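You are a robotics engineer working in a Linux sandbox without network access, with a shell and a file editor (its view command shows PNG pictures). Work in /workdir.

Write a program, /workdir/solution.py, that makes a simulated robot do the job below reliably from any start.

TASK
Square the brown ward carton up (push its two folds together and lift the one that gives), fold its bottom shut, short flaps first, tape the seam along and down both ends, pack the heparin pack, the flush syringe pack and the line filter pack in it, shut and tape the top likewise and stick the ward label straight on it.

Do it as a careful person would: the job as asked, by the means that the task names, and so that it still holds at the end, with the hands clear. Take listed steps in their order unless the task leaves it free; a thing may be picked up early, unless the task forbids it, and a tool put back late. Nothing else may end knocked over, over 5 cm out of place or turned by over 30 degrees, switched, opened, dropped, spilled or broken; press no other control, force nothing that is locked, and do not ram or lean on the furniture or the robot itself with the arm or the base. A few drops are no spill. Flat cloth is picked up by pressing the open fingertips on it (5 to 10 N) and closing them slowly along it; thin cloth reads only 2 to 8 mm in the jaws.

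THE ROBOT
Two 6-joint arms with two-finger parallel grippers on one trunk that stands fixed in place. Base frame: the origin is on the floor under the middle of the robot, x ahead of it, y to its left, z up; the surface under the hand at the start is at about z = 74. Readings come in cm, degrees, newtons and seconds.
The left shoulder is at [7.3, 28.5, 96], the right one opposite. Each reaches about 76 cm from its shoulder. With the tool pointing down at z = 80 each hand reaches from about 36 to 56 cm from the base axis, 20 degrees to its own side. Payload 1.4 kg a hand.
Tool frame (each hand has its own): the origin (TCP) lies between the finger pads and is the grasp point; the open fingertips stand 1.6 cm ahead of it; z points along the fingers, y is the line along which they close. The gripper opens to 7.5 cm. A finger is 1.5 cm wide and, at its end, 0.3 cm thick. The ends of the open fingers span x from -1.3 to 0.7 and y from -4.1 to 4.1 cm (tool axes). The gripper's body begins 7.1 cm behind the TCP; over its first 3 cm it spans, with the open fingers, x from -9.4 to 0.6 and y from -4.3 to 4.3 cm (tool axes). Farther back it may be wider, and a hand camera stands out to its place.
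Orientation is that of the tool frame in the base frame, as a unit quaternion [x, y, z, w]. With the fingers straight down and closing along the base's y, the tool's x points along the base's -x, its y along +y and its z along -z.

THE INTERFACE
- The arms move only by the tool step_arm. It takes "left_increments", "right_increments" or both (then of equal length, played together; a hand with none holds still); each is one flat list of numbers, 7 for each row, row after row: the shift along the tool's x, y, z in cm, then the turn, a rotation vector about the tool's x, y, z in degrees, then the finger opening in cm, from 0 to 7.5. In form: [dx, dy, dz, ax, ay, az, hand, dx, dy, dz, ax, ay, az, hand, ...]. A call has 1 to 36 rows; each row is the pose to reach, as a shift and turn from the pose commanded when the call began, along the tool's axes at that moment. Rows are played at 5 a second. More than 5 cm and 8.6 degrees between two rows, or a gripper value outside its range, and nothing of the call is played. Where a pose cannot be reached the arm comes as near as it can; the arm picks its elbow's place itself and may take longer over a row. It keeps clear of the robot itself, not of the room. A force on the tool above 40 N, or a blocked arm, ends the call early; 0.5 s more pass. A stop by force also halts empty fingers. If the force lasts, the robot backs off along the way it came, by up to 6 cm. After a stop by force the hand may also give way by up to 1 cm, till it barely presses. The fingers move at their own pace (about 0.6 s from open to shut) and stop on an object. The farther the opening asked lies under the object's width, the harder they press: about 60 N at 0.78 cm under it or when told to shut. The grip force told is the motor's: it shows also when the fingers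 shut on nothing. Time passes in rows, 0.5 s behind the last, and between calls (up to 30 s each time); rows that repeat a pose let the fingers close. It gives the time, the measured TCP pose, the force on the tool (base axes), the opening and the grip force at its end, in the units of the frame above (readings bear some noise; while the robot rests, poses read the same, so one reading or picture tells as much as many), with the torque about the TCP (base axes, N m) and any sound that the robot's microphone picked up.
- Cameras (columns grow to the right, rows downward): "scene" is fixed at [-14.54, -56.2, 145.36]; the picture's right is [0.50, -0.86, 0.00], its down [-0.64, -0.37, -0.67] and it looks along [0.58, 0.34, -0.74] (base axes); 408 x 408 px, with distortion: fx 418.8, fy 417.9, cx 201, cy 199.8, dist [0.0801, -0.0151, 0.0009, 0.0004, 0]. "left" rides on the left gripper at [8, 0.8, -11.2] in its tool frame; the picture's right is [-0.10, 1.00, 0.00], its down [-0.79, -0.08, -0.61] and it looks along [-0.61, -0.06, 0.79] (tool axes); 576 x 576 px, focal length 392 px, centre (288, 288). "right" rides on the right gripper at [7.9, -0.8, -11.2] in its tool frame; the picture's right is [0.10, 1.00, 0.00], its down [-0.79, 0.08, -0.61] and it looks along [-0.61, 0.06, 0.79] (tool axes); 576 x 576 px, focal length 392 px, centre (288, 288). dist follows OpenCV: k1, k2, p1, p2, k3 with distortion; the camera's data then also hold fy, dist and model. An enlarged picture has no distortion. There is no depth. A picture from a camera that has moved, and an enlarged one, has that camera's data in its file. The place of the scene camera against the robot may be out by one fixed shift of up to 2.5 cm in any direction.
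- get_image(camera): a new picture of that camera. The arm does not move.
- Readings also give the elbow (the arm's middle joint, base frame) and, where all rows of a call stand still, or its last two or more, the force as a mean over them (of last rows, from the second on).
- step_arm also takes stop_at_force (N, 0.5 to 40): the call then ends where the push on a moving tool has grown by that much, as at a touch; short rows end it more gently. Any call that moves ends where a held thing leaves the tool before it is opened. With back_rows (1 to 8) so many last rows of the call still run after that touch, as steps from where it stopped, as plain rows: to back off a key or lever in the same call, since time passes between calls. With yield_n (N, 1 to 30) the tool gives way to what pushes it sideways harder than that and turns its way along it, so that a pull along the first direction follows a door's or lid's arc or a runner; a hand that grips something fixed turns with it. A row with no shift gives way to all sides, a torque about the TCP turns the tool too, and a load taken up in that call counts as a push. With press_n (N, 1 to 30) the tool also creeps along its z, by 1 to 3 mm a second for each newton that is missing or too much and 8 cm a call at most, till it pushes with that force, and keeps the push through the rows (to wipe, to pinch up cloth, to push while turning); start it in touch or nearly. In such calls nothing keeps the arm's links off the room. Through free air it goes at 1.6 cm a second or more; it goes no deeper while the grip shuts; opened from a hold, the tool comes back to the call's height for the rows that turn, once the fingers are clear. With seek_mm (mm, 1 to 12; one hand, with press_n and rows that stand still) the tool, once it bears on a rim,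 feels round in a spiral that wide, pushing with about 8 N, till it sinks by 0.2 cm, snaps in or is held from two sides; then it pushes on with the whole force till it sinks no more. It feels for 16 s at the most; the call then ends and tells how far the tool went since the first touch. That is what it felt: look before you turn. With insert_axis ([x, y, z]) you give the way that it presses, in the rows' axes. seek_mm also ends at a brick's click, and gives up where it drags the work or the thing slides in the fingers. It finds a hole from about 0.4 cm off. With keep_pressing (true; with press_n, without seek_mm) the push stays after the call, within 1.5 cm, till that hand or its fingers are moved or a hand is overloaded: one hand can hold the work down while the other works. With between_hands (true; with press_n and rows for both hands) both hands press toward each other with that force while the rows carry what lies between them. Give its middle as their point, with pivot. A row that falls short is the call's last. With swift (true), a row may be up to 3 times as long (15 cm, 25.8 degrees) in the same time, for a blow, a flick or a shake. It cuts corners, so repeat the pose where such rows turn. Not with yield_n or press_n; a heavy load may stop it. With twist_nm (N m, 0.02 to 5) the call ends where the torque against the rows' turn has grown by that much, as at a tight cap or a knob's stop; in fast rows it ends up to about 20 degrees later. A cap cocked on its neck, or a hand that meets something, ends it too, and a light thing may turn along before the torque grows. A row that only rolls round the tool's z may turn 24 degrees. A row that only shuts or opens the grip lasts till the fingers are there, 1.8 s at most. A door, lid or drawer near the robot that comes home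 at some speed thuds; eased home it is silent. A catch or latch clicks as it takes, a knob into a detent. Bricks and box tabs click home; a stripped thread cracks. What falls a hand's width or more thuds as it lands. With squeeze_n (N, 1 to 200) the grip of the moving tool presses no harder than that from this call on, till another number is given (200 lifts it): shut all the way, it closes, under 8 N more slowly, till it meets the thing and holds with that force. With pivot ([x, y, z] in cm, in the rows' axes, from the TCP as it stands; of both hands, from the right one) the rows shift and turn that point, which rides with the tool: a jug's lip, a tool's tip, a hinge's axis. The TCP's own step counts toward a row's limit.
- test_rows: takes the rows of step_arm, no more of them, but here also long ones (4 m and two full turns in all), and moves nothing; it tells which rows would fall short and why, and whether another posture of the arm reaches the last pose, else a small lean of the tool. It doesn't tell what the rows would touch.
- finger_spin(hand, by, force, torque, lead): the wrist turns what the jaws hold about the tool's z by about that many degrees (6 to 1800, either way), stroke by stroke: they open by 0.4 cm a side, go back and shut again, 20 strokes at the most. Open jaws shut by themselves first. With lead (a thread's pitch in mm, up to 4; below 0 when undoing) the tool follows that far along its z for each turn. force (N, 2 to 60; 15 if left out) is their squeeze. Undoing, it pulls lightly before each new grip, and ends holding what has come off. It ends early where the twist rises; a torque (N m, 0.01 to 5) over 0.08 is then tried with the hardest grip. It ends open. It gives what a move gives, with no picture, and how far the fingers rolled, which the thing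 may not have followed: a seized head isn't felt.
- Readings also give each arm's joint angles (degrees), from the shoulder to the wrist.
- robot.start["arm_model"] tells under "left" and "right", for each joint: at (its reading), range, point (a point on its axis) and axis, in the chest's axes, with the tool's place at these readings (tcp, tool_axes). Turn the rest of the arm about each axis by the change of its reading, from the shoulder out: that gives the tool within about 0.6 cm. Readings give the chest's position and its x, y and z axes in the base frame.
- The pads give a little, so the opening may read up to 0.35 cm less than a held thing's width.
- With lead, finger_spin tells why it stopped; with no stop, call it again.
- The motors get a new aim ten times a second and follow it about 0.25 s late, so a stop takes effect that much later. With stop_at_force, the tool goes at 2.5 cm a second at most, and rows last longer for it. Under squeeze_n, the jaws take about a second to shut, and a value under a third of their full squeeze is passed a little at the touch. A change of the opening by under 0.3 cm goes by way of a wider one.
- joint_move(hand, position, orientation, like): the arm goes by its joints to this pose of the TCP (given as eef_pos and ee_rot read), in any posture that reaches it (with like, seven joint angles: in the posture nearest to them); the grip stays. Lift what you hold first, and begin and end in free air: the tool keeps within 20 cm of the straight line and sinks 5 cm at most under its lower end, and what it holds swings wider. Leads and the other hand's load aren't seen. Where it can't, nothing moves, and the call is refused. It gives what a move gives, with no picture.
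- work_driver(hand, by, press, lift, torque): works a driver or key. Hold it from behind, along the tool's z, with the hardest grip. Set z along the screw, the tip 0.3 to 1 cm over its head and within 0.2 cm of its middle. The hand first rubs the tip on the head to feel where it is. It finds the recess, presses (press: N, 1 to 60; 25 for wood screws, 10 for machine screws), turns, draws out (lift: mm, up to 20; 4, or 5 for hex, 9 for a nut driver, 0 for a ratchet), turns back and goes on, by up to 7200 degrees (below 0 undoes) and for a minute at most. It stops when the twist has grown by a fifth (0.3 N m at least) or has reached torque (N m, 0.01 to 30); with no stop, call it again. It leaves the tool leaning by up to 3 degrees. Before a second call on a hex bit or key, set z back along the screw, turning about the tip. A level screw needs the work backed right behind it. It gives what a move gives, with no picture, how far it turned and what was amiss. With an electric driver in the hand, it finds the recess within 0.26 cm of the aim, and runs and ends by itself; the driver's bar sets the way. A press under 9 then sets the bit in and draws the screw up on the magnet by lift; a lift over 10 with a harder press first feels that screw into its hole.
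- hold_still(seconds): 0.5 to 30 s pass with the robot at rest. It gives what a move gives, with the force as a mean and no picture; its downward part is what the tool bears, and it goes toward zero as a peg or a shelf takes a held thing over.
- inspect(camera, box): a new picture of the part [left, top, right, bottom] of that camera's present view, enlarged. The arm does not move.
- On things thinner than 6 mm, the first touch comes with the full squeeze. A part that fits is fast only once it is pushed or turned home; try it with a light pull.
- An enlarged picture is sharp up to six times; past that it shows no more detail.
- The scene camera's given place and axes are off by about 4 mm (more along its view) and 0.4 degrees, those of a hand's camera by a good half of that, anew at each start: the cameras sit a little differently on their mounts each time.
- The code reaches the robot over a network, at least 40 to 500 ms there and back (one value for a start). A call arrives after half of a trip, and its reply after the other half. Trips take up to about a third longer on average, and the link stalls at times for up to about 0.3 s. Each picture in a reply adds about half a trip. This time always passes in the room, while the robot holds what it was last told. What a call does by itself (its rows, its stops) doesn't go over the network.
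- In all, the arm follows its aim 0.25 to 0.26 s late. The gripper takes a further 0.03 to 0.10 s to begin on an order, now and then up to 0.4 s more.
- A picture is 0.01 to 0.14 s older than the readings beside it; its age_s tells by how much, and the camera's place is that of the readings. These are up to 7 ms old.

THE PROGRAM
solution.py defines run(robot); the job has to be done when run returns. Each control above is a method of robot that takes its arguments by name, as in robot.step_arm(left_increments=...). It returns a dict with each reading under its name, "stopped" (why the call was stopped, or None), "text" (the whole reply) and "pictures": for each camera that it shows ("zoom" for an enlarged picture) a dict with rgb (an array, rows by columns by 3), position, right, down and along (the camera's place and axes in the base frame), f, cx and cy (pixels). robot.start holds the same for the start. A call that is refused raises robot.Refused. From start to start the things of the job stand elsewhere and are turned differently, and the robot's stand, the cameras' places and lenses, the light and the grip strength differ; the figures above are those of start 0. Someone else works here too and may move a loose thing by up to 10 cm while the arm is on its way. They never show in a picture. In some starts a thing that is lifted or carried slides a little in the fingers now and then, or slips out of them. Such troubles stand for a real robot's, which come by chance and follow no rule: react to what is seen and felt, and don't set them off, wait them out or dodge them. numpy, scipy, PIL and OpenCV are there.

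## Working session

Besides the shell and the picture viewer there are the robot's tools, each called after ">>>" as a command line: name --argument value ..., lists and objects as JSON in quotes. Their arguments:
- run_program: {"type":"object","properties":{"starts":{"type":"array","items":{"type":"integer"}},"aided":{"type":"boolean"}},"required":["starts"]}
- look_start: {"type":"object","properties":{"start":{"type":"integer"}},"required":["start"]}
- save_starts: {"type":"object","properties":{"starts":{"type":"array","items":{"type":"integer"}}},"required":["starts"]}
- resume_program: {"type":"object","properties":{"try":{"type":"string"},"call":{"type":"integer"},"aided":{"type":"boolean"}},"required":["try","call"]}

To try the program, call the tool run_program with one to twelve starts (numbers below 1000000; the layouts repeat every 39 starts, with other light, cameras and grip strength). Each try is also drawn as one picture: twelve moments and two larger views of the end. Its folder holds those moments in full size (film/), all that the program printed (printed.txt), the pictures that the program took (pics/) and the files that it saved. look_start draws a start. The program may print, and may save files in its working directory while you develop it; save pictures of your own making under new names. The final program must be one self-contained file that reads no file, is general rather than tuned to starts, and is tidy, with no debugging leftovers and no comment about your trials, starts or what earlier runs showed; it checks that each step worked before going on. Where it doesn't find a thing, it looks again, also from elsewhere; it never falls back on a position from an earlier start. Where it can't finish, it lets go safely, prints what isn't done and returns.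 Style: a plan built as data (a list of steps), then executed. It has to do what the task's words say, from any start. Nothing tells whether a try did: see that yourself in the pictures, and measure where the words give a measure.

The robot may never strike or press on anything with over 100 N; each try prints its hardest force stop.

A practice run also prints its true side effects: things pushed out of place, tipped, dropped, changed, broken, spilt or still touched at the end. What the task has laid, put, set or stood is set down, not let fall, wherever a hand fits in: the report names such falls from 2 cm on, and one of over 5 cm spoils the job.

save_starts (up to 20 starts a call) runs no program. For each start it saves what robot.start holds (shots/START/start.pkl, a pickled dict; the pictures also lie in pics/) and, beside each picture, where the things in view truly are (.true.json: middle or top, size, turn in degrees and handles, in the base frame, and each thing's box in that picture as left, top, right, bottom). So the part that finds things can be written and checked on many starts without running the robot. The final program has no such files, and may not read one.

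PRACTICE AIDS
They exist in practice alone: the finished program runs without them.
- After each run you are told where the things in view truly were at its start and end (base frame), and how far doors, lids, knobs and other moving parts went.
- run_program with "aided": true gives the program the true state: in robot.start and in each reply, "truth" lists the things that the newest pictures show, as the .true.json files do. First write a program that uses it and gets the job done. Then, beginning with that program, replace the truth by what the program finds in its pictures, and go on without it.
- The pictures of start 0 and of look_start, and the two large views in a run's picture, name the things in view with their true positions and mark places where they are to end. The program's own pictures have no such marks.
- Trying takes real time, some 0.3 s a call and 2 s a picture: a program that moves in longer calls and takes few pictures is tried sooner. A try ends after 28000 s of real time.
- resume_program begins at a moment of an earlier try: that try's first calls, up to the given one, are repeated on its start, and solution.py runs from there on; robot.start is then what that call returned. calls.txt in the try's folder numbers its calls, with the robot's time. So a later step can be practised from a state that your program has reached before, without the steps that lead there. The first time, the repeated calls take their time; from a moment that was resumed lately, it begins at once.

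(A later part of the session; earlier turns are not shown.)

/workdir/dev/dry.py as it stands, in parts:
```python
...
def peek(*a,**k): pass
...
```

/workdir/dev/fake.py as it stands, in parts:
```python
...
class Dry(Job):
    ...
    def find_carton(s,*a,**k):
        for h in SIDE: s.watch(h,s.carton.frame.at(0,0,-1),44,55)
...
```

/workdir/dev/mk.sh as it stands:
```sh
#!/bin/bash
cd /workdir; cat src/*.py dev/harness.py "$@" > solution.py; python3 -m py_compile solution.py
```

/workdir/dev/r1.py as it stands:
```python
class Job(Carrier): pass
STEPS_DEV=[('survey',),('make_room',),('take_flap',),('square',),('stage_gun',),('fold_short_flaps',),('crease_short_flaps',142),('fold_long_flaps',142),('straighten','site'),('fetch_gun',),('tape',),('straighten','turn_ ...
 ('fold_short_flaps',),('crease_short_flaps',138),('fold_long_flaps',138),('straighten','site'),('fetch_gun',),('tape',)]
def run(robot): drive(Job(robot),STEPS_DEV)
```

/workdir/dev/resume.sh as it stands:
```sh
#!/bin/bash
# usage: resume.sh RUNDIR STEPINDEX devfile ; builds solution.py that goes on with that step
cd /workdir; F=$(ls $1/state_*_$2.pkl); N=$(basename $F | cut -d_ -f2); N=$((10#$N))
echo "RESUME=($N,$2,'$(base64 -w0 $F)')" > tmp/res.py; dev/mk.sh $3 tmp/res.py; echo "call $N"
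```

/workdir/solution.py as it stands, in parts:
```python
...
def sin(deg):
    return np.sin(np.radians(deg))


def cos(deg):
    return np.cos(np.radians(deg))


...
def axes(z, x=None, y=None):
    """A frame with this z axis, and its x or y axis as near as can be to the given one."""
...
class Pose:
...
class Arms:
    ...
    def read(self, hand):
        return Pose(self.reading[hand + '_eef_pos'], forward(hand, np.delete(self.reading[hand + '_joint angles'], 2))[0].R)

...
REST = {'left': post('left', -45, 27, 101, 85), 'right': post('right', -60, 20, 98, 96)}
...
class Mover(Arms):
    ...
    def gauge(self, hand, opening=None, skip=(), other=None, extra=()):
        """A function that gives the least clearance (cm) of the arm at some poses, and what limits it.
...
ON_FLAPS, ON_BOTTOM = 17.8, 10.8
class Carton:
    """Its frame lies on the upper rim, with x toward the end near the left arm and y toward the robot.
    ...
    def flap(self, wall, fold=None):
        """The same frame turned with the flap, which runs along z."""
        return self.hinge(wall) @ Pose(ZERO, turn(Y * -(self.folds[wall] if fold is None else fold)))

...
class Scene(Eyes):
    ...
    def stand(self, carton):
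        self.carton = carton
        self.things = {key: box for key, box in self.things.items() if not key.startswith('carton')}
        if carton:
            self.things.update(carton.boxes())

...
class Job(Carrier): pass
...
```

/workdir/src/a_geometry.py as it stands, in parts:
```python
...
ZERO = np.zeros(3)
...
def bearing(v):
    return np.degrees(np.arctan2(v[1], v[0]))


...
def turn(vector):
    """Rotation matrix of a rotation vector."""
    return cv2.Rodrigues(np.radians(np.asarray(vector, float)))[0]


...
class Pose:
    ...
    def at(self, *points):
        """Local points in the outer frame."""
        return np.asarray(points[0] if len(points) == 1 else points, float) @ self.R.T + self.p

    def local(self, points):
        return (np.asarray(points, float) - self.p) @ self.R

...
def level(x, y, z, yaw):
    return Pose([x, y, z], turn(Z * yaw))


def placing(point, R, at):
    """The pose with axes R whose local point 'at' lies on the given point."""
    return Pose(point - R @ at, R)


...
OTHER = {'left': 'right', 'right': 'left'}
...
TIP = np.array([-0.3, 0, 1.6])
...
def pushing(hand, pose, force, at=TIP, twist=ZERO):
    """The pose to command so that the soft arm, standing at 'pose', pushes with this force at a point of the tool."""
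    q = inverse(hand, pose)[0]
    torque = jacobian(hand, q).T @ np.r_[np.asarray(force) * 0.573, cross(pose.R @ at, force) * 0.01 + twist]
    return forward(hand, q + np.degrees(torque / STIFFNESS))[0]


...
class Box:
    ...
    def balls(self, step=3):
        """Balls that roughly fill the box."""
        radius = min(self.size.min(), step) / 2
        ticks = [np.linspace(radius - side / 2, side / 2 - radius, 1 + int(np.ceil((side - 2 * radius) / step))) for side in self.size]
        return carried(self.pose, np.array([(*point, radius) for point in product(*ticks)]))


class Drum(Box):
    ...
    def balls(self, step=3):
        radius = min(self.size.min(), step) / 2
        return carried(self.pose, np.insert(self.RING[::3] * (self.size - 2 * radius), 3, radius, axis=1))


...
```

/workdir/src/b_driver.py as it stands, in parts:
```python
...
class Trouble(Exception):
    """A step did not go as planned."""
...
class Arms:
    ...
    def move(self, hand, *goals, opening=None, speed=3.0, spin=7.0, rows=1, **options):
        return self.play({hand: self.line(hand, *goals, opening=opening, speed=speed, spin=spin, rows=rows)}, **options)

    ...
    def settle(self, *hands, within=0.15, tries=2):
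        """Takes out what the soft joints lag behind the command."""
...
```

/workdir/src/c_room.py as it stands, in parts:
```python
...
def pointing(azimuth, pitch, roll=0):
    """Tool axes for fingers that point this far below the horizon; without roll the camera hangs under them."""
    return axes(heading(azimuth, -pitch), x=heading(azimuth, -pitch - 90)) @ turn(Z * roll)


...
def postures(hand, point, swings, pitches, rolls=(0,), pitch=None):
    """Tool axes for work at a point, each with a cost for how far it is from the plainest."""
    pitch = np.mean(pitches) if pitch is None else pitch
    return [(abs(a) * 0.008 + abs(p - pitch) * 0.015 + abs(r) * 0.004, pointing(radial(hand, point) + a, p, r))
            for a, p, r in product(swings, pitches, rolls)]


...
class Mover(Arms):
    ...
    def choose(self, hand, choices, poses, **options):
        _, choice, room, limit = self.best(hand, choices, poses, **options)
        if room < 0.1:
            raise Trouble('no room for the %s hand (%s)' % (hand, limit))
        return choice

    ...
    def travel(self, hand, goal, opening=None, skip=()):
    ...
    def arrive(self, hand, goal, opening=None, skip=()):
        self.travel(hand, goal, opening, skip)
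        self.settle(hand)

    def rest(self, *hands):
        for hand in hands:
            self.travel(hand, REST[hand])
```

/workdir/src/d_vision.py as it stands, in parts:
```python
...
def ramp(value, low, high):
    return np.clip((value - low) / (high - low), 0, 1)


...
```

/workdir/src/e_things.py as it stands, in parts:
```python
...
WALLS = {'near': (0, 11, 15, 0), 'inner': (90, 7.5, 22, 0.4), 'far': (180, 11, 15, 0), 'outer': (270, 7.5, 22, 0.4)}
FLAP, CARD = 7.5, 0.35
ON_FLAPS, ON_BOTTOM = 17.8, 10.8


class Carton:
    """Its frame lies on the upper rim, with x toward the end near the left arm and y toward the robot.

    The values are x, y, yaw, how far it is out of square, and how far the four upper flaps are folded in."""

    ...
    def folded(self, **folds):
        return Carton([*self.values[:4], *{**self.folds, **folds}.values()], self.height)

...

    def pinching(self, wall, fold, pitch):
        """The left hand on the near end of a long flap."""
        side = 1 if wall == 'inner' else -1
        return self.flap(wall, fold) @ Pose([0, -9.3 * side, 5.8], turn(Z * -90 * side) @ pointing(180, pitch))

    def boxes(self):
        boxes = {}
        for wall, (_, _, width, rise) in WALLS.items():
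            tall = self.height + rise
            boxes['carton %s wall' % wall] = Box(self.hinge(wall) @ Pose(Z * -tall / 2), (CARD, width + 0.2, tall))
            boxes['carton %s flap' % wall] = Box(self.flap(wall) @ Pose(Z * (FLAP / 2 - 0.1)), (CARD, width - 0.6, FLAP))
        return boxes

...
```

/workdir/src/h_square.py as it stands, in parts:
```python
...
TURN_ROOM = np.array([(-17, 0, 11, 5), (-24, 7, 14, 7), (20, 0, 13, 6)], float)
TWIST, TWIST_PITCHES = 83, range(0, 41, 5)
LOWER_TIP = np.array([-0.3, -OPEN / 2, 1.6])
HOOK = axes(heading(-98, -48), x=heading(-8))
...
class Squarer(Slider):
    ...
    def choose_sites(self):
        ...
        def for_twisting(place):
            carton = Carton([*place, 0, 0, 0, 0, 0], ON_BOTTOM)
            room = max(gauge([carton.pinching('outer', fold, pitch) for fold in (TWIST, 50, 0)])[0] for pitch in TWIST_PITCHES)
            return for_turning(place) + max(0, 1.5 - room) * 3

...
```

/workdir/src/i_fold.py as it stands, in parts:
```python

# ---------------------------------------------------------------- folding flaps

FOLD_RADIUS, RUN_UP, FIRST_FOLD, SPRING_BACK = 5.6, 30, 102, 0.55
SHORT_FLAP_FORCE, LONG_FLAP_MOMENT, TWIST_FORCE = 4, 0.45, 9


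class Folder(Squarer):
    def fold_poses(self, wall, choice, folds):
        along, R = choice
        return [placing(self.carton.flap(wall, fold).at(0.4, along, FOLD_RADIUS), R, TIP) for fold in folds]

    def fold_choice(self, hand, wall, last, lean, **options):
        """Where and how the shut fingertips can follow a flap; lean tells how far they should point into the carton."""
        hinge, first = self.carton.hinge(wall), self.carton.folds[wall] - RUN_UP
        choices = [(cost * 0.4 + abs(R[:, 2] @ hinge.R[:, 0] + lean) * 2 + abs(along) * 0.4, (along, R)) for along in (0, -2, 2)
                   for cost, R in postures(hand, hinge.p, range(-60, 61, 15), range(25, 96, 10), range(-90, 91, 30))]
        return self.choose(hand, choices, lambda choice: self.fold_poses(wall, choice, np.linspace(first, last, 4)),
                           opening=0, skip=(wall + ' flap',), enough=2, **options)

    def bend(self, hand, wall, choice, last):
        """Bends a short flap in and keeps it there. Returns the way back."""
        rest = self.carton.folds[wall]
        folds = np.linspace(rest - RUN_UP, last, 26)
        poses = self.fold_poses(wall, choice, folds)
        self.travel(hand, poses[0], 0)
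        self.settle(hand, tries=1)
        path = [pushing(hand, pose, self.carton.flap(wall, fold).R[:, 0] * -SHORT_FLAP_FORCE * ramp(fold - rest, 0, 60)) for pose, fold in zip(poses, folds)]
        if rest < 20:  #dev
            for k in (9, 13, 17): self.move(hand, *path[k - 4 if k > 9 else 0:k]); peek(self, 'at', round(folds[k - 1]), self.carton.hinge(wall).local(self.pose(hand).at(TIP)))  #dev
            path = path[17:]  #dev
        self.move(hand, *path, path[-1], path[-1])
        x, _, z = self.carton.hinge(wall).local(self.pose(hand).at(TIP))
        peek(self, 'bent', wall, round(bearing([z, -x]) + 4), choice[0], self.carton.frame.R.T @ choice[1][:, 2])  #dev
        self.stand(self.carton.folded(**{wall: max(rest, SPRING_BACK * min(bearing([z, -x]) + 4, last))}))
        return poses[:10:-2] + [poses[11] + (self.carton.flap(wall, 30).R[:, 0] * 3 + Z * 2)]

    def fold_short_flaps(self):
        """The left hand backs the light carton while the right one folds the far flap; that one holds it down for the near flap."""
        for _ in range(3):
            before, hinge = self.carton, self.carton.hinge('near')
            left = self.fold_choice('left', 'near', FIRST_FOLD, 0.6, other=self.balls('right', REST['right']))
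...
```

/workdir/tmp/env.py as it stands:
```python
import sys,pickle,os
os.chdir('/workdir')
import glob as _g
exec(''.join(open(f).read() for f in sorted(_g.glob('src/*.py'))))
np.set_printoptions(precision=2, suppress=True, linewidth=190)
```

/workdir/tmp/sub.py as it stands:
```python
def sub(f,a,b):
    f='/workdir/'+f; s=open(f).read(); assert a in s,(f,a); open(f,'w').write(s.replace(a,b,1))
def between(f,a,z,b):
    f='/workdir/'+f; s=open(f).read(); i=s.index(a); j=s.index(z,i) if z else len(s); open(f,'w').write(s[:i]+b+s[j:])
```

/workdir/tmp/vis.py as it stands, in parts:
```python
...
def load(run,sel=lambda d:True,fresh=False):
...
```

```bash
cd /workdir && for n in 22 27; do grep -B3 -A7 "== 3" runs/061_start$n/printed.txt | cut -c1-220; grep -A5 "== 4" runs/061_start$n/printed.txt | cut -c1-220; echo; done
```

```text
#62 hanging [ 34.8  -16.23  86.6 ] [ 45.47 -35.47  86.6 ] l[33.5, -10.6, 93.0] r[45.6, -29.2, 90.2] b[46.1, -15.9, 92.2] [33.0, -23.8, 91.0] -57.0 85 btf=-1 lbf=-32 lw=88 rw=88
#64 down l[35.7, -15.3, 87.3] b[49.0, -20.2, 87.7] [35.9, -28.1, 86.9] -53.0 87 btf=-1 ftf=2 lbf=-27 lw=84
   carton [ 42.7 -24.  127.1  -5.1 -23.9   0.1  -1.    0.2] 215 0.94 ('miss', array([-0.3, -0.2, -0.3]), 'lbf=-23 lw=84 rw=84')
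== 3 square #70 60s 
   stage [ 26. -55. -40.] [ 26. -55. -40.] [ 32. -49.  10.]
== 4 stage_gun #82 21s 
#88 at 12 [0.02 0.32 5.41] l[36.5, -15.0, 86.8] r[50.9, -32.1, 87.6] b[50.5, -20.0, 87.3] [36.9, -27.1, 87.2] -50.0 90 ftf=1 lbf=5 lw=77 rbf=6 rtf=1 rw=77
#90 at 33 [-1.39  0.64  4.85] l[35.5, -14.5, 86.9] r[50.6, -31.0, 87.1] b[49.9, -19.2, 87.0] [36.2, -26.2, 87.0] -47.0 90 ftf=1 lbf=9 lw=74 rbf=10 rtf=1 rw=74
#92 at 54 [-2.04  1.04  3.79] l[35.0, -14.3, 86.9] r[50.8, -30.1, 86.9] b[49.8, -18.9, 86.9] [36.0, -25.6, 86.9] -45.0 90 bbf=-2 fbf=-1 lbf=10 lw=70 rbf=13 rtf=1 rw=70
#94 bent far 91 0 [ 0.14 -0.4  -0.91] l[31.9, -15.7, 86.9] r[51.1, -26.9, 86.9] b[48.6, -18.5, 86.9] [34.4, -24.1, 86.9] -30.0 90 bbf=-3 btf=1 fbf=-4 ftf=-1 lbf=10 lw=50 rbf=8 rtf=1 rw=50
#99 at -4 [0.8  0.03 5.94] l[31.9, -15.3, 86.9] r[51.2, -26.5, 86.9] b[48.6, -18.0, 86.9] [34.5, -23.9, 86.9] -30.0 90 bbf=-3 btf=2 fbf=-2 ftf=-4 lbf=6 lw=52 rbf=8 rtf=1 rw=52
== 4 stage_gun #82 21s 
#88 at 12 [0.02 0.32 5.41] l[36.5, -15.0, 86.8] r[50.9, -32.1, 87.6] b[50.5, -20.0, 87.3] [36.9, -27.1, 87.2] -50.0 90 ftf=1 lbf=5 lw=77 rbf=6 rtf=1 rw=77
#90 at 33 [-1.39  0.64  4.85] l[35.5, -14.5, 86.9] r[50.6, -31.0, 87.1] b[49.9, -19.2, 87.0] [36.2, -26.2, 87.0] -47.0 90 ftf=1 lbf=9 lw=74 rbf=10 rtf=1 rw=74
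#92 at 54 [-2.04  1.04  3.79] l[35.0, -14.3, 86.9] r[50.8, -30.1, 86.9] b[49.8, -18.9, 86.9] [36.0, -25.6, 86.9] -45.0 90 bbf=-2 fbf=-1 lbf=10 lw=70 rbf=13 rtf=1 rw=70
#94 bent far 91 0 [ 0.14 -0.4  -0.91] l[31.9, -15.7, 86.9] r[51.1, -26.9, 86.9] b[48.6, -18.5, 86.9] [34.4, -24.1, 86.9] -30.0 90 bbf=-3 btf=1 fbf=-4 ftf=-1 lbf=10 lw=50 rbf=8 rtf=1 rw=50
#99 at -4 [0.8  0.03 5.94] l[31.9, -15.3, 86.9] r[51.2, -26.5, 86.9] b[48.6, -18.0, 86.9] [34.5, -23.9, 86.9] -30.0 90 bbf=-3 btf=2 fbf=-2 ftf=-4 lbf=6 lw=52 rbf=8 rtf=1 rw=52

#61 hanging [ 33.86 -15.71  86.6 ] [ 43.16 -35.65  86.6 ] l[33.6, -10.5, 93.3] b[46.0, -16.7, 92.3] [32.3, -23.5, 91.2] -60.0 86 btf=-1 lbf=-33 lw=87
#63 down l[35.7, -15.2, 87.2] b[48.6, -21.1, 87.6] [34.9, -28.0, 86.9] -57.0 87 btf=-1 ftf=1 lbf=-26 lw=83
   carton [ 40.5 -24.6 122.3  -7.  -24.8   0.4  -0.4  -0.2] 228 0.95 ('miss', array([-1.7, -0.3, -0.7]), 'lbf=-24 lw=83 rw=83')
== 3 square #69 53s 
   stage [ 20. -59. -48.] [ 20. -59. -48.] [ 20. -55. -18.]
== 4 stage_gun #82 19s 
#90 at 12 [-0.63  0.38  5.52] l[37.4, -17.7, 86.8] r[54.8, -31.6, 88.0] b[53.3, -22.2, 87.4] [38.8, -27.1, 87.4] -38.0 92 bbf=-1 fbf=-2 lbf=8 lw=56 rbf=6 rtf=1 rw=56
#92 at 33 [-2.31  0.82  4.93] l[37.1, -17.3, 86.9] r[55.2, -30.2, 87.4] b[53.6, -22.3, 87.1] [38.7, -25.3, 87.1] -35.0 91 bbf=-1 fbf=-5 lbf=9 lw=45 rbf=3 rtf=1 rw=45
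#94 at 54 [-3.69  1.01  3.67] l[36.7, -17.0, 86.9] r[55.6, -28.8, 86.9] b[53.7, -22.3, 86.9] [38.5, -23.6, 86.9] -31.0 90 bbf=-1 fbf=-7 ftf=-1 lbf=10 lw=35 rbf=1 rtf=1 rw=35
#96 bent far 100 0 [ 0.16 -0.39 -0.91] l[35.2, -17.9, 86.9] r[55.7, -26.4, 86.9] b[52.9, -21.1, 86.9] [37.9, -23.3, 86.9] -22.0 90 bbf=-2 fbf=-3 lbf=5 lw=28 rbf=3 rtf=1 rw=28
#101 at -5 [ 0.26 -0.12  6.2 ] l[34.9, -16.6, 86.9] r[55.3, -25.5, 86.9] b[52.5, -19.3, 86.9] [37.7, -22.8, 86.9] -23.0 90 bbf=-1 btf=1 fbf=-1 lbf=1 lw=35 rbf=3 rtf=1 rw=35
== 4 stage_gun #82 19s 
#90 at 12 [-0.63  0.38  5.52] l[37.4, -17.7, 86.8] r[54.8, -31.6, 88.0] b[53.3, -22.2, 87.4] [38.8, -27.1, 87.4] -38.0 92 bbf=-1 fbf=-2 lbf=8 lw=56 rbf=6 rtf=1 rw=56
#92 at 33 [-2.31  0.82  4.93] l[37.1, -17.3, 86.9] r[55.2, -30.2, 87.4] b[53.6, -22.3, 87.1] [38.7, -25.3, 87.1] -35.0 91 bbf=-1 fbf=-5 lbf=9 lw=45 rbf=3 rtf=1 rw=45
#94 at 54 [-3.69  1.01  3.67] l[36.7, -17.0, 86.9] r[55.6, -28.8, 86.9] b[53.7, -22.3, 86.9] [38.5, -23.6, 86.9] -31.0 90 bbf=-1 fbf=-7 ftf=-1 lbf=10 lw=35 rbf=1 rtf=1 rw=35
#96 bent far 100 0 [ 0.16 -0.39 -0.91] l[35.2, -17.9, 86.9] r[55.7, -26.4, 86.9] b[52.9, -21.1, 86.9] [37.9, -23.3, 86.9] -22.0 90 bbf=-2 fbf=-3 lbf=5 lw=28 rbf=3 rtf=1 rw=28
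#101 at -5 [ 0.26 -0.12  6.2 ] l[34.9, -16.6, 86.9] r[55.3, -25.5, 86.9] b[52.5, -19.3, 86.9] [37.7, -22.8, 86.9] -23.0 90 bbf=-1 btf=1 fbf=-1 lbf=1 lw=35 rbf=3 rtf=1 rw=35
```

```bash
cd /workdir && cat > tmp/t.py <<'EOF'
exec(open('/workdir/tmp/vis.py').read()); exec(open("/workdir/solution.py").read())
class R: start=pickle.load(open(f'shots/22/start.pkl','rb'))
b=Job(R); b.command['left']=REST['left']
for place,H in (((41,-24,124),ON_FLAPS),((44,-21,135),ON_FLAPS),((38,-27,118),ON_FLAPS),((41,-22,108),ON_BOTTOM),((38,-16,92),ON_BOTTOM),((41,-24,124),ON_BOTTOM)):
  for wall in ('far','near'):
    b.stand(Carton([*place,0,-23*(H==ON_FLAPS),0,33*(wall=='near'),0],H)); C=b.carton; s=1 if wall=='far' else -1; out=[]
    g=b.gauge('right',0.5,(wall+' flap',))
    for last in (50,60,70,80):
        best=(-99,)
        for lean,along,flip in product(range(0,61,10),(-4,-2,0,2,4),(1,-1)):
            G=Pose([0,along*s,5.8],axes([0,s*sin(lean),-cos(lean)],y=X*flip*s))
            P=[C.flap(wall,C.folds[wall])@G@Pose(Z*-6)]+[C.flap(wall,f)@G for f in np.linspace(C.folds[wall],last,4)]
            r,w=g(P,best[0])
            if r>best[0]: best=(round(float(r),1),w[:12],lean,along,flip)
        out.append((last,*best))
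    print(place,H,wall,out)
EOF
python3 tmp/t.py
```

```text
(41, -24, 124) 17.8 far [(50, 1.4, 'carton inner', 20, -2, -1), (60, -0.1, 'carton inner', 20, 0, -1), (70, -0.6, 'carton near ', 20, 0, -1), (80, -1.5, 'carton inner', 50, -4, -1)]
(41, -24, 124) 17.8 near [(50, 1.4, 'carton inner', 20, -2, -1), (60, -0.1, 'carton inner', 20, 0, -1), (70, -1.5, 'carton inner', 50, -4, -1), (80, -1.5, 'carton inner', 50, -4, -1)]
(44, -21, 135) 17.8 far [(50, 0.7, 'carton inner', 30, 0, -1), (60, -0.2, 'reach', 20, 0, -1), (70, -0.6, 'carton near ', 20, 0, -1), (80, -0.9, 'reach', 30, -4, 1)]
(44, -21, 135) 17.8 near [(50, 0.7, 'carton inner', 30, 0, -1), (60, -0.4, 'carton inner', 30, -2, -1), (70, -1.5, 'carton inner', 50, -4, -1), (80, -1.5, 'carton inner', 50, -4, -1)]
(38, -27, 118) 17.8 far [(50, 1.4, 'carton inner', 20, -2, -1), (60, 0.2, 'carton inner', 10, -2, -1), (70, -0.6, 'carton near ', 20, 0, -1), (80, -1.7, 'carton near ', 40, 4, -1)]
(38, -27, 118) 17.8 near [(50, 1.4, 'carton inner', 20, -2, -1), (60, -0.1, 'carton inner', 20, 0, -1), (70, -1.5, 'carton inner', 50, -4, -1), (80, -1.5, 'carton inner', 50, -4, -1)]
(41, -22, 108) 10.8 far [(50, 1.8, 'carton outer', 0, -4, -1), (60, 0.5, 'carton inner', 0, -4, -1), (70, -1.5, 'carton inner', 50, -4, -1), (80, -2.3, 'carton inner', 40, -4, -1)]
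(41, -22, 108) 10.8 near [(50, 1.8, 'carton outer', 0, -4, -1), (60, 0.3, 'carton far f', 0, -4, -1), (70, -1.5, 'carton inner', 50, -4, -1), (80, -1.5, 'carton inner', 50, -4, -1)]
(38, -16, 92) 10.8 far [(50, 1.4, 'carton inner', 20, -2, -1), (60, 0.2, 'carton inner', 10, -2, -1), (70, -1.5, 'carton inner', 50, -4, -1), (80, -1.5, 'carton inner', 50, -4, -1)]
(38, -16, 92) 10.8 near [(50, 1.5, 'reach', 0, -4, -1), (60, 0.3, 'carton far f', 0, -4, -1), (70, -2.2, 'carton inner', 50, -2, -1), (80, -1.9, 'carton far f', 0, 0, -1)]
(41, -24, 124) 10.8 far [(50, 1.4, 'carton inner', 20, -2, -1), (60, 0.5, 'carton inner', 0, -4, -1), (70, -2.0, 'reach', 30, -4, 1), (80, -2.5, 'carton inner', 50, 4, -1)]
(41, -24, 124) 10.8 near [(50, 1.4, 'carton inner', 20, -2, -1), (60, 0.2, 'carton inner', 10, -2, -1), (70, -1.5, 'carton inner', 50, -4, -1), (80, -1.5, 'carton inner', 50, -4, -1)]
```

```bash
cd /workdir && cat > tmp/e1.py <<'EOF'
from sub import *
between('src/e_things.py','    def pinching','    def boxes','')
sub('src/e_things.py','''ON_FLAPS, ON_BOTTOM = 17.8, 10.8
''','''ON_FLAPS, ON_BOTTOM = 17.8, 10.8
# For each flap: the hand that twists it in, how far, and its grips in the flap's frame with their costs.
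PINCHES = {wall: ('right', 52, [(abs(lean - 20) * 0.01 + abs(along) * 0.05, Pose([0, along * s, 6], axes([0, s * sin(lean), -cos(lean)], y=-X * s)))
                                for lean in range(0, 41, 10) for along in (0, -2, -4)]) for wall, s in (('far', 1), ('near', -1))}
PINCHES.update({wall: ('left', 83, [(abs(pitch - 15) * 0.02, Pose([0, -9.3 * s, 5.8], turn(Z * -90 * s) @ pointing(180, pitch)))
                                    for pitch in range(0, 41, 5)]) for wall, s in (('inner', 1), ('outer', -1))})
''')
sub('src/h_square.py',"TWIST, TWIST_PITCHES = 83, range(0, 41, 5)\n","")
sub('src/h_square.py',"            room = max(gauge([carton.pinching('outer', fold, pitch) for fold in (TWIST, 50, 0)])[0] for pitch in TWIST_PITCHES)",
 "            _, last, grips = PINCHES['outer']\n            room = max(gauge([carton.flap('outer', fold) @ grip for fold in (last, 50, 0)])[0] for _, grip in grips)")
open('/workdir/src/i_fold.py','w').write('''

# ---------------------------------------------------------------- folding flaps

FOLD_RADIUS, SPRING_BACK = 5.6, 0.55
CREASE_MOMENT, TWIST_FORCE, BEND_FORCE = 0.02, 8, 4.5


class Folder(Squarer):
    def twist(self, wall):
        """Pinches a flap and turns it about its hinge while pressing down: a push would only shove the light carton along."""
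        (hand, last, grips), carton = PINCHES[wall], self.carton
        first, axis = carton.folds[wall], -carton.hinge(wall).R[:, 1]

        def keys(grip):
            return [carton.flap(wall) @ grip @ Pose(Z * -6)] + [carton.flap(wall, fold) @ grip for fold in np.linspace(first, last, 4)]

        self.rest(OTHER[hand])
        grip = self.choose(hand, grips, keys, opening=0.5, skip=('carton' if hand == 'left' else wall + ' flap',), enough=1.5)
        self.arrive(hand, keys(grip)[0], 4)
        self.move(hand, keys(grip)[1], speed=1.5)
        if 0.1 < self.grip(hand, 0) < 0.6:
            peek(self, 'pinched', wall, grip.p, grip.R[:, 2])  #dev
            path = []
            for fold in np.linspace(first, last, 22):
                moment = max(0, CREASE_MOMENT * WALLS[wall][2] * ramp(fold - first, 0, 35) - TWIST_FORCE * grip.p[2] * sin(fold) / 100)
                path.append(pushing(hand, carton.flap(wall, fold) @ grip, -Z * TWIST_FORCE, ZERO, axis * moment))
            self.move(hand, *path, path[-1], path[-1])
            x, _, z = carton.hinge(wall).local(self.pose(hand).p)
            peek(self, 'twisted', round(bearing([z, -x])))  #dev
            self.stand(carton.folded(**{wall: SPRING_BACK * min(bearing([z, -x]), last)}))
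            self.move(hand, self.carton.flap(wall) @ grip, rows=8)
        self.grip(hand, 2.5)
        self.move(hand, self.command[hand] @ Pose(Z * -6), speed=2)
        self.find_carton(carton)

    def bend(self, wall, last):
        """The right hand's shut fingertips press a leaning short flap down into the carton, so that it stays nearly level."""
        carton, hinge, first = self.carton, self.carton.hinge(wall), self.carton.folds[wall]

        def poses(choice, folds):
            return [placing(carton.flap(wall, fold).at(0.4, choice[0], FOLD_RADIUS), choice[1], TIP) for fold in folds]

        self.rest('left')
        choices = [(cost * 0.4 + abs(R[:, 2] @ hinge.R[:, 0] - 0.15) * 2 + abs(along) * 0.3, (along, R)) for along in (0, -2, 2)
                   for cost, R in postures('right', hinge.p, range(-60, 61, 15), range(45, 96, 10), range(-90, 91, 30))]
        choice = self.choose('right', choices, lambda choice: poses(choice, np.linspace(first, last, 4)), opening=0, skip=(wall + ' flap',), enough=1.5)
        folds = np.linspace(first - 10, last, 28)
        way, out = poses(choice, folds), carton.flap(wall).R[:, 0] * 2.5
        self.arrive('right', way[0] + out, 0)
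        path = [pushing('right', pose, -Z * BEND_FORCE * ramp(fold - first, 0, 25) / max(0.7, sin(fold))) for pose, fold in zip(way, folds)]
        if first < 50:  #dev
            self.move('right', *path[:10]); peek(self, 'at', round(folds[9]), hinge.local(self.pose('right').at(TIP))); path = path[10:]  #dev
        self.move('right', *path, path[-1], path[-1])
        peek(self, 'bent', wall, choice[0], carton.frame.R.T @ choice[1][:, 2], carton.frame.R.T @ choice[1][:, 0])  #dev
        self.stand(carton.folded(**{wall: SPRING_BACK * last}))
        self.move('right', *poses(choice, np.linspace(last, 55, 8)), *[pose + Z * 3 for pose in poses(choice, [55])])
        self.find_carton(carton)

    def fold_short_flaps(self, crease):
        for wall in ('far', 'near'):
            for tries in range(5, -1, -1):
                if self.carton.folds[wall] > SPRING_BACK * crease - 5:
                    break
                if not tries:
                    raise Trouble('the %s flap does not fold' % wall)
                if self.carton.folds[wall] < 15:
                    self.twist(wall)
                else:
                    self.bend(wall, crease)

    def fold_long_flaps(self, crease):
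        for wall in ('outer', 'inner'):
            for more in (4, 8, None):
                self.twist(wall)
                if self.carton.folds[wall] > 38:
                    break
                if more is None:
                    raise Trouble('the %s flap does not fold' % wall)
                if self.carton.folds['outer'] < 25:
                    self.bend('far', crease + more)
                    self.bend('near', crease + more)

    def hold_down(self, spots, pitch, force, **options):
        """The left hand's shut fingertips press on the carton, at one of these spots. Returns their pose."""
        frame = self.carton.frame
        choices = [(cost + 0.15 * k, placing(frame.at(spot), R, TIP)) for k, spot in enumerate(spots)
                   for cost, R in postures('left', frame.p, range(-60, 31, 10), range(20, 71, 10), range(-90, 91, 30), pitch)]
        pose = self.choose('left', choices, lambda pose: [pose + Z * 1.2], opening=0, enough=1.5, **options)
        print('   hold', frame.local(pose.at(TIP)), frame.R.T @ pose.R[:, 2], self.gauge('left', 0, **options)([pose + Z * 1.2]))  #dev
        self.travel('left', pose + Z * 2.5 - pose.R[:, 2] * 1.5, 0)
        self.settle('left', tries=1)
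        self.move('left', pose + Z * 0.5, pushing('left', pose, -Z * force), speed=0.8)
        return pose

    def let_go(self, hand, pose):
        self.move(hand, pose + Z, pose + Z * 2.5 - pose.R[:, 2] * 3, speed=1.2)
''')
sub('dev/r1.py',"('fold_short_flaps',),('crease_short_flaps',142)","('fold_short_flaps',142)")
sub('dev/r1.py',"('fold_short_flaps',),('crease_short_flaps',138)","('fold_short_flaps',138)")
EOF
PYTHONPATH=tmp python3 tmp/e1.py && dev/mk.sh dev/r1.py && timeout 550 python3 dev/dry.py 7 27 33 2
```

```text
7 [ 41. -24. 124.] 275 40s 3  tape:1789 r arm -1.6|tape:1789 r arm -1.8
27 [ 41. -24. 124.] 266 36s 0  tape:1789 r arm -1.6|tape:1789 r arm -1.8
33 [ 39.5 -21.  124. ] 161 22s 1 TROUBLE 161 turn_over no room for the left hand (heparin pack 0) ['turn_over:1861', 'carry:1832', 'choose:500'] roll:24 r arm -0.3|roll:24 r arm -0.4|tape:1789 r arm -1.1
2 [ 41. -24. 124.] 273 38s 1  tape:1789 r arm -1.6|tape:1789 r arm -1.8
```

>>> run_program --starts '[22,27]' --aided true

```text
start 22: the program ran to its end; ended at 263 s after 128 calls; force stops 0; side effects: wc box left bottom is still touched; picture: runs/062_start22/film.png
truly, at the start (base frame, cm): brown ward carton middle [51.3, -27.7, 74.2], turned -133.0 degrees; heparin pack middle [60.4, -4.8, 76.1], turned -135.0 degrees; brown ward carton inside top [47.9, -24.5, 81.8], turned -133.0 degrees; flush syringe pack middle [67.6, -9.9, 75.8], turned -116.0 degrees; line filter pack middle [73.7, -28.7, 76.0], turned 63.0 degrees; ward label middle [79.2, -13.8, 81.5], turned -128.0 degrees; brown ward carton back bottom flap middle [34.4, -32.4, 75.1], turned to 0.0 degrees (shut 90.0, open 0.0); brown ward carton back wall middle [41.1, -38.7, 75.1], turned to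 178.0 degrees (shut 90.0, open 0.0); brown ward carton front bottom flap middle [44.6, -21.5, 74.2], turned to 0.0 degrees (shut 90.0, open 0.0); brown ward carton left bottom flap middle [47.3, -19.2, 74.8], turned to 0.0 degrees (shut 90.0, open 0.0); red tape gun middle [26.2, -54.9, 76.9], turned -41.0 degrees; brown ward carton back top flap middle [47.7, -44.9, 75.1], turned to 0.0 degrees (shut 90.0, open 0.0); brown ward carton left wall middle [53.7, -25.2, 74.8], turned to 2.0 degrees (shut 90.0, open 0.0); brown ward carton front top flap middle [58.0, -34.0, 74.2], turned to 0.0 degrees (shut 90.0, open 0.0); brown ward carton left top flap middle [60.1, -31.1, 74.8], turned to 0.0 degrees (shut 90.0, open 0.0)
truly, at the end (base frame, cm): brown ward carton middle [25.5, -11.6, 82.5], turned -57.0 degrees; heparin pack middle [60.4, -4.8, 76.1], turned -135.0 degrees; brown ward carton inside top [30.0, -5.4, 87.3], turned -57.0 degrees; flush syringe pack middle [67.6, -9.9, 75.8], turned -116.0 degrees; line filter pack middle [73.7, -28.7, 76.0], turned 63.0 degrees; ward label middle [79.2, -13.8, 81.5], turned -128.0 degrees; brown ward carton right bottom flap middle [33.6, -11.5, 95.5], turned to 25.5 degrees (shut 90.0, open 0.0); brown ward carton front bottom flap middle [22.3, -8.3, 90.4], turned to 0.0 degrees (shut 90.0, open 0.0); brown ward carton back bottom flap middle [35.3, -0.3, 92.5], turned to -1.3 degrees (shut 90.0, open 0.0); brown ward carton left bottom flap middle [23.3, 4.5, 84.9], turned to -16.3 degrees (shut 90.0, open 0.0); brown ward carton right wall middle [37.2, -15.8, 89.1], turned to 84.9 degrees (shut 90.0, open 0.0); brown ward carton left wall middle [26.8, 0.6, 78.0], turned to 84.9 degrees (shut 90.0, open 0.0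); brown ward carton back wall middle [38.5, -3.6, 84.6], turned to 95.1 degrees (shut 90.0, open 0.0); brown ward carton right top flap middle [40.3, -18.9, 81.5], turned to 0.9 degrees (shut 90.0, open 0.0); brown ward carton front top flap middle [28.8, -14.8, 74.6], turned to 0.4 degrees (shut 90.0, open 0.0)
truly, parts that move: brown ward carton back bottom flap turns from 90 (shut) to 0 (open) degrees: 0 at the start, -3.4 to 0 on the way, -1.3 at the end; brown ward carton back wall turns from 90 (shut) to 0 (open) degrees: 178 at the start, 45 to 178 on the way, 95.1 at the end; brown ward carton front bottom flap turns from 90 (shut) to 0 (open) degrees: 0 at the start, 0 to 0 on the way, 0 at the end; brown ward carton left bottom flap turns from 90 (shut) to 0 (open) degrees: 0 at the start, -45.9 to 0 on the way, -16.3 at the end; brown ward carton back top flap turns from 90 (shut) to 0 (open) degrees: 0 at the start, -0.7 to 1.4 on the way, 1.3 at the end; brown ward carton left wall turns from 90 (shut) to 0 (open) degrees: 2 at the start, 2 to 135 on the way, 84.9 at the end; brown ward carton front top flap turns from 90 (shut) to 0 (open) degrees: 0 at the start, 0 to 1.2 on the way, 0.4 at the end; brown ward carton left top flap turns from 90 (shut) to 0 (open) degrees: 0 at the start, 0 to 0.3 on the way, 0.3 at the end
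tage [ 26. -56. -41.] [ 26. -56. -41.] [ 32. -50.   9.]
== 4 stage_gun #83 21s 
#88 pinched far [ 0. -2.  6.] [ 0.    0.34 -0.94] l[35.5, -14.5, 86.9] r[49.3, -32.1, 86.9] b[48.9, -19.2, 86.9] [35.9, -27.4, 86.9] -52.0 90 ftf=1 lbf=-23 lw=84 rbf=-1 rtf=1 rw=84
#90 twisted 52 l[35.3, -14.1, 86.9] r[49.0, -31.8, 86.9] b[48.6, -18.8, 86.9] [35.6, -27.0, 86.9] -52.0 90 bbf=-3 btf=1 ftf=1 lbf=-23 lw=84 rbf=52 rtf=1 rw=84
   carton [ 41.9 -23.2 128.8  -5.1 -24.5   0.3  24.9  -1.2] 204 0.96 ('miss', array([-0.4, -0.3,  0. ]), 'lbf=-23 lw=84 rbf=25 rw=84')
#102 at 57 [-4.4  -0.43  2.92] l[32.7, -10.3, 86.9] r[46.8, -27.7, 86.9] b[46.3, -15.0, 86.9] [33.1, -23.0, 86.9] -51.0 90 bbf=-2 btf=1 ftf=1 lbf=-23 lw=82 rbf=29 rtf=1 rw=82
#104 bent far 0 [-0.25 -0.08 -0.97] [ 0.91  0.31 -0.26] l[30.7, -7.8, 86.9] r[45.0, -25.0, 86.9] b[44.3, -12.3, 86.9] [31.3, -20.4, 86.9] -50.0 90 bbf=-2 btf=1 lbf=-23 lw=82 rbf=25 rtf=1 rw=82
   carton [ 37.5 -16.7 130.   -7.6 -24.    0.5  78.   -2.6] 204 0.77 ('miss', array([-0.3, -0.3,  0.2]), 'lbf=-23 lw=82 rbf=25 rw=82')
   carton [ 37.5 -16.8 129.5  -8.1 -25.4   1.7  25.6  -3.9] 185 0.81 ('miss', array([-0.4, -0.4, -0.3]), 'lbf=-23 lw=82 rbf=25 rw=82')
#113 at 58 [-4.73 -0.45  2.89] l[26.7, -1.0, 78.3] r[37.8, -16.6, 89.9] b[38.6, -4.6, 85.1] [25.9, -13.0, 83.2] -55.0 86 bbf=-1 btf=1 lbf=-16 lw=84 rbf=25 rtf=1 rw=84
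#115 bent far 0 [-0.03 -0.08 -1.  ] [-0.95  0.3  -0.  ] l[26.7, 0.4, 78.1] r[37.4, -15.8, 89.2] b[38.5, -3.7, 84.6] [25.6, -11.8, 82.6] -57.0 85 bbf=-1 btf=1 lbf=-16 lw=85 rbf=26 rtf=1 rw=85
   carton [ 20.1 -16.2 120.   -2.1 -25.4   1.7  76.2  -3.7] 65 0.29 ('miss', array([-12. ,  -8.6,  -2.8]), 'lbf=-16 lw=85 rbf=26 rw=85')
   carton [ 30.7 -10.9 120.1  -5.8 -25.4   2.5  25.8  -2.4] 40 0.18 ('miss', array([-1.4, -3.3, -2.7]), 'lbf=-16 lw=85 rbf=26 rw=85')
   carton [ 20.  -15.7 112.6   0.8 -25.4  -0.3  76.3  -8.4] 104 0.25 ('miss', array([-12. ,  -8.1, -10.2]), 'lbf=-16 lw=85 rbf=26 rw=85')
   carton [ 19.2 -13.6 107.6 -11.7 -25.4  -1.1  32.6  -5.7] 57 0.18 ('miss', array([-12.8,  -5.9, -15.2]), 'lbf=-16 lw=85 rbf=26 rw=85')
   carton [ 20.9 -15.6 116.7  -0.2 -25.    1.7  78.1  -5.6] 125 0.31 ('miss', array([-11.1,  -8. ,  -5.7]), 'lbf=-16 lw=85 rbf=26 rw=85')
   carton [ 20.8 -15.5 116.8   0.2 -25.    1.7  36.6  -4.7] 110 0.3 ('miss', array([-11.2,  -7.9,  -5.6]), 'lbf=-16 lw=85 rbf=26 rw=85')
TROUBLE 128 fold_short_flaps the carton is not standing where it was ['fold_short_flaps:1559', 'bend:1547', 'find_carton:1167']

start 27: the program ran to its end; ended at 252 s after 134 calls; force stops 0; side effects: none; picture: runs/062_start27/film.png
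truly, at the start (base frame, cm): brown ward carton middle [48.2, -28.9, 74.2], turned -142.0 degrees; heparin pack middle [48.9, -6.4, 76.1], turned -54.0 degrees; brown ward carton inside top [45.3, -25.2, 81.8], turned -142.0 degrees; flush syringe pack middle [58.8, -11.5, 75.8], turned -139.0 degrees; line filter pack middle [62.5, -18.8, 76.0], turned -136.0 degrees; ward label middle [77.5, -25.9, 81.5], turned -135.0 degrees; brown ward carton back bottom flap middle [30.7, -30.9, 75.1], turned to 0.0 degrees (shut 90.0, open 0.0); brown ward carton back wall middle [36.3, -38.1, 75.1], turned to 178.0 degrees (shut 90.0, open 0.0); brown ward carton back top flap middle [41.9, -45.3, 75.1], turned to 0.0 degrees (shut 90.0, open 0.0); brown ward carton front bottom flap middle [42.6, -21.7, 74.2], turned to 0.0 degrees (shut 90.0, open 0.0); brown ward carton left bottom flap middle [45.6, -19.9, 74.8], turned to 0.0 degrees (shut 90.0, open 0.0); brown ward carton left wall middle [51.0, -26.8, 74.8], turned to 2.0 degrees (shut 90.0, open 0.0); brown ward carton front top flap middle [53.8, -36.1, 74.2], turned to 0.0 degrees (shut 90.0, open 0.0); brown ward carton left top flap middle [56.3, -33.7, 74.8], turned to 0.0 degrees (shut 90.0, open 0.0); red tape gun middle [22.2, -58.8, 76.9], turned -48.0 degrees; carton leaflet middle [62.5, -63.4, 87.3], turned -137.0 degrees
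truly, at the end (base frame, cm): brown ward carton middle [32.8, -16.7, 86.9], turned -62.0 degrees; heparin pack middle [48.9, -6.4, 76.1], turned -54.0 degrees; brown ward carton inside top [39.5, -13.0, 91.6], turned -62.0 degrees; flush syringe pack middle [58.8, -11.5, 75.8], turned -139.0 degrees; line filter pack middle [62.5, -18.8, 76.0], turned -136.0 degrees; ward label middle [77.5, -25.9, 81.5], turned -135.0 degrees; brown ward carton left bottom flap middle [33.8, -2.1, 95.3], turned to -24.0 degrees (shut 90.0, open 0.0); brown ward carton front bottom flap middle [32.8, -16.7, 96.0], turned to 0.0 degrees (shut 90.0, open 0.0); brown ward carton left wall middle [34.4, -3.5, 86.9], turned to 87.4 degrees (shut 90.0, open 0.0); brown ward carton right bottom flap middle [43.4, -19.9, 92.8], turned to 74.4 degrees (shut 90.0, open 0.0); brown ward carton left top flap middle [34.4, -3.4, 78.2], turned to -0.1 degrees (shut 90.0, open 0.0); brown ward carton back bottom flap middle [46.7, -10.0, 96.0], turned to -1.4 degrees (shut 90.0, open 0.0); brown ward carton back wall middle [46.6, -10.0, 86.9], turned to 92.6 degrees (shut 90.0, open 0.0); brown ward carton right wall middle [45.0, -23.2, 86.9], turned to 87.4 degrees (shut 90.0, open 0.0); brown ward carton front top flap middle [32.7, -16.7, 77.8], turned to -0.2 degrees (shut 90.0, open 0.0); brown ward carton back top flap middle [46.5, -10.0, 77.8], turned to 1.1 degrees (shut 90.0, open 0.0)
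truly, parts that move: brown ward carton back bottom flap turns from 90 (shut) to 0 (open) degrees: 0 at the start, -2.3 to 0 on the way, -1.4 at the end; brown ward carton back wall turns from 90 (shut) to 0 (open) degrees: 178 at the start, 45 to 178 on the way, 92.6 at the end; brown ward carton back top flap turns from 90 (shut) to 0 (open) degrees: 0 at the start, -0.7 to 14.6 on the way, 1.1 at the end; brown ward carton front bottom flap turns from 90 (shut) to 0 (open) degrees: 0 at the start, 0 to 0 on the way, 0 at the end; brown ward carton left bottom flap turns from 90 (shut) to 0 (open) degrees: 0 at the start, -46.6 to 0.3 on the way, -24 at the end; brown ward carton left wall turns from 90 (shut) to 0 (open) degrees: 2 at the start, 2 to 135 on the way, 87.4 at the end; brown ward carton front top flap turns from 90 (shut) to 0 (open) degrees: 0 at the start, -8.8 to 1.6 on the way, -0.2 at the end; brown ward carton left top flap turns from 90 (shut) to 0 (open) degrees: 0 at the start, -0.1 to 0 on the way, -0.1 at the end
 'lbf=-24 lw=83 rw=83')
== 3 square #68 52s 
   stage [ 20. -59. -48.] [ 20. -59. -48.] [ 20. -55. -18.]
== 4 stage_gun #82 19s 
#87 pinched far [ 0. -4.  6.] [ 0.    0.34 -0.94] l[36.2, -14.7, 86.9] r[48.6, -33.3, 86.9] b[49.3, -20.6, 86.9] [35.5, -27.3, 86.9] -56.0 90 ftf=1 lbf=-24 lw=82 rtf=1 rw=82
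#89 twisted 54 l[37.6, -13.8, 86.9] r[48.8, -33.2, 86.9] b[50.1, -20.2, 86.9] [36.3, -26.8, 86.9] -60.0 90 bbf=-2 btf=2 lbf=-24 lw=85 rbf=52 rtf=1 rw=85
   carton [ 41.4 -23.8 121.1  -6.2 -24.3   0.4  25.4  -1. ] 201 0.93 ('miss', array([-1.7, -0. , -0.2]), 'lbf=-24 lw=84 rbf=24 rw=84')
#102 at 58 [-4.44 -0.18  3.14] l[36.3, -12.2, 86.9] r[48.0, -31.3, 86.9] b[49.1, -18.4, 86.9] [35.3, -25.1, 86.9] -58.0 90 bbf=-2 btf=1 lbf=-24 lw=84 rbf=44 rtf=1 rw=84
#104 bent far 0 [-0.09 -0.24 -0.97] [-0.94  0.35 -0.  ] l[39.2, -11.6, 92.7] r[49.8, -30.1, 86.0] b[51.3, -17.3, 89.3] [37.6, -24.4, 89.4] -60.0 90 bbf=-2 btf=15 ftf=-9 lbf=-24 lw=87 rbf=79 rtf=1 rw=87
   carton [ 39.2 -18.  119.8  -3.7 -24.9  -0.1  77.7  -1.9] 235 0.83 ('miss', array([-1.7, -0.1, -0.2]), 'lbf=-24 lw=85 rbf=41 rw=85')
   carton [ 39.2 -18.1 119.7  -3.5 -24.2   0.5  27.5  -2. ] 208 0.84 ('miss', array([-1.7, -0.2, -0.3]), 'lbf=-24 lw=85 rbf=41 rw=85')
#113 at 59 [-4.7  -0.35  2.8 ] l[34.0, -5.6, 86.9] r[45.3, -24.9, 86.9] b[46.6, -11.9, 86.9] [32.7, -18.5, 86.9] -60.0 90 bbf=-2 btf=1 ftf=1 lbf=-24 lw=84 rbf=42 rtf=1 rw=84
#115 bent far 0 [-0.02 -0.09 -1.  ] [-0.98  0.19 -0.  ] l[37.0, -6.5, 93.5] r[46.8, -25.1, 85.9] b[48.9, -12.6, 89.7] [34.9, -19.0, 89.7] -62.0 89 bbf=-2 btf=10 ftf=-7 lbf=-24 lw=87 rbf=78 rtf=1 rw=87
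   carton [ 37.3 -12.3 118.7  -3.6 -25.    1.6  77.   -1.8] 223 0.74 ('miss', array([-1.7, -0.2, -0.7]), 'lbf=-24 lw=85 rbf=43 rw=85')
   carton [ 37.3 -12.3 118.7  -3.5 -25.    1.7  27.   -1.7] 213 0.8 ('miss', array([-1.7, -0.2, -0.7]), 'lbf=-24 lw=85 rbf=43 rw=85')
#126 at 59 [-4.63 -0.17  2.94] l[32.2, 0.0, 86.6] r[43.1, -19.5, 87.3] b[44.6, -6.6, 87.0] [30.6, -13.0, 86.9] -61.0 89 bbf=-2 btf=1 lbf=-24 lw=85 rbf=44 rtf=1 rw=85
#128 bent far 0 [-0.02 -0.08 -1.  ] [-0.96  0.28 -0.  ] l[34.1, -3.1, 86.9] r[44.6, -22.9, 86.9] b[46.4, -9.8, 86.9] [32.4, -16.2, 86.9] -62.0 90 bbf=-1 btf=1 lbf=-24 lw=86 rbf=134 rtf=1 rw=86
   carton [ 38.  -13.5 117.4  -1.4 -24.3   1.1  73.4  -2.3] 244 0.96 ('miss', array([-1.7, -0.2, -0.9]), 'lbf=-24 lw=87 rbf=74 rw=87')
TROUBLE 134 fold_short_flaps no room for the right hand (carton inner flap) ['fold_short_flaps:1557', 'twist:1508', 'choose:500']
```

```bash
cd /workdir && cat > tmp/e1.py <<'EOF'
from sub import *
between('src/i_fold.py','    def bend(','    def fold_long_flaps','''    def back_up(self, hand, wall):
        """Sets the shut fingertips against a wall, so that the carton cannot slide that way. Returns the way back."""
        hinge = self.carton.hinge(wall)
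        choices = [(cost * 0.4 + R[:, 2] @ hinge.R[:, 0] * 2, placing(hinge.at(0.5, 0, -1.8), R, TIP))
                   for cost, R in postures(hand, hinge.p, range(-60, 61, 15), range(25, 96, 10), range(-90, 91, 30))]
        out = hinge.R[:, 0] * 3
        pose = self.choose(hand, choices, lambda pose: [pose + out * 0.4, pose + out], opening=0, enough=1, other=self.balls(OTHER[hand], REST[OTHER[hand]]))
        print('   backs', hinge.R.T @ pose.R[:, 2], hinge.R.T @ pose.R[:, 0])  #dev
        self.rest(OTHER[hand])
        self.arrive(hand, pose + out, 0)
        self.move(hand, pose, speed=1)
        return pose + out

    def bend(self, wall, last):
        """Shut fingertips press a leaning short flap down; the right ones go on into the carton, so that it stays nearly level."""
        carton, hinge, first = self.carton, self.carton.hinge(wall), self.carton.folds[wall]
        hand, last, lean = ('left', 112, -0.6) if wall == 'near' and first < 50 else ('right', last, 0)

        def poses(choice, folds):
            return [placing(carton.flap(wall, fold).at(0.4, choice[0], FOLD_RADIUS), choice[1], TIP) for fold in folds]

        backing = self.back_up(OTHER[hand], 'far' if wall == 'near' else 'near') if first < 50 else self.rest(OTHER[hand])
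        choices = [(cost * 0.4 + abs(R[:, 2] @ hinge.R[:, 0] - lean) * 2 + abs(along) * 0.4, (along, R)) for along in (0, -2, 2)
                   for cost, R in postures(hand, hinge.p, range(-60, 61, 15), range(25, 96, 10), range(-90, 91, 30))]
        choice = self.choose(hand, choices, lambda choice: poses(choice, np.linspace(first - 20, last, 5)), opening=0, skip=(wall + ' flap',), enough=1.5)
        folds = np.linspace(first - 20, last, 28)
        way = poses(choice, folds)
        self.arrive(hand, way[0] + carton.flap(wall).R[:, 0] * 1.5, 0)
        path = [pushing(hand, pose, carton.flap(wall, fold).R[:, 0] * -BEND_FORCE * ramp(fold - first, 0, 25)) for pose, fold in zip(way, folds)]
        if first < 50:  #dev
            self.move(hand, *path[:12]); peek(self, 'at', round(folds[11]), hinge.local(self.pose(hand).at(TIP))); path = path[12:]  #dev
        self.move(hand, *path, path[-1], path[-1])
        peek(self, 'bent', wall, choice[0], carton.frame.R.T @ choice[1][:, 2], carton.frame.R.T @ choice[1][:, 0])  #dev
        self.stand(carton.folded(**{wall: SPRING_BACK * last}))
        self.move(hand, *poses(choice, np.linspace(last, 50, 8)), *[pose + Z * 3 for pose in poses(choice, [50])])
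        if backing:
            self.move(OTHER[hand], backing)
        self.find_carton(*[carton.folded(**{wall: fold}) for fold in np.arange(first, SPRING_BACK * last - 8, 15)])

    def work_flap(self, wall, least, action, *arguments):
        """Repeats an action until the flap rests folded by at least this angle."""
        for _ in range(4):
            if self.carton.folds[wall] < least:
                action(wall, *arguments)
        if self.carton.folds[wall] < least:
            raise Trouble('the %s flap does not fold' % wall)

    def fold_short_flaps(self, crease):
        for wall in ('far', 'near'):
            self.work_flap(wall, 15, self.twist)
        for wall in ('far', 'near'):
            self.work_flap(wall, SPRING_BACK * crease - 6, self.bend, crease)

''')
sub('src/i_fold.py','0.02, 8, 4.5','0.02, 8, 4')
EOF
PYTHONPATH=tmp python3 tmp/e1.py && dev/mk.sh dev/r1.py && SHOW=backs timeout 550 python3 dev/dry.py 27 2 && dev/resume.sh runs/062_start22 5 dev/r1.py
```

```text
27 [ 41. -24. 124.] 290 39s 0 backs [-0.9  -0.07 -0.42] [ 0.42  0.03 -0.91]|backs [-0.42  0.8  -0.42] [ 0.2  -0.37 -0.91]|backs [-0.9  -0.05 -0.42] [ 0.42  0.02 -0.91]|backs [-0.5   0.76 -0.42] [ 0.23 -0.35 -0.91] tape:1807 r arm -1.6|tape:1807 r arm -1.8
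2 [ 41. -24. 124.] 297 33s 1 backs [-0.9  -0.07 -0.42] [ 0.42  0.03 -0.91]|backs [-0.42  0.8  -0.42] [ 0.2  -0.37 -0.91]|backs [-0.9  -0.07 -0.42] [ 0.42  0.03 -0.91]|backs [-0.53  0.74 -0.42] [ 0.25 -0.34 -0.91] tape:1807 r arm -1.6|tape:1807 r arm -1.8
call 83
```

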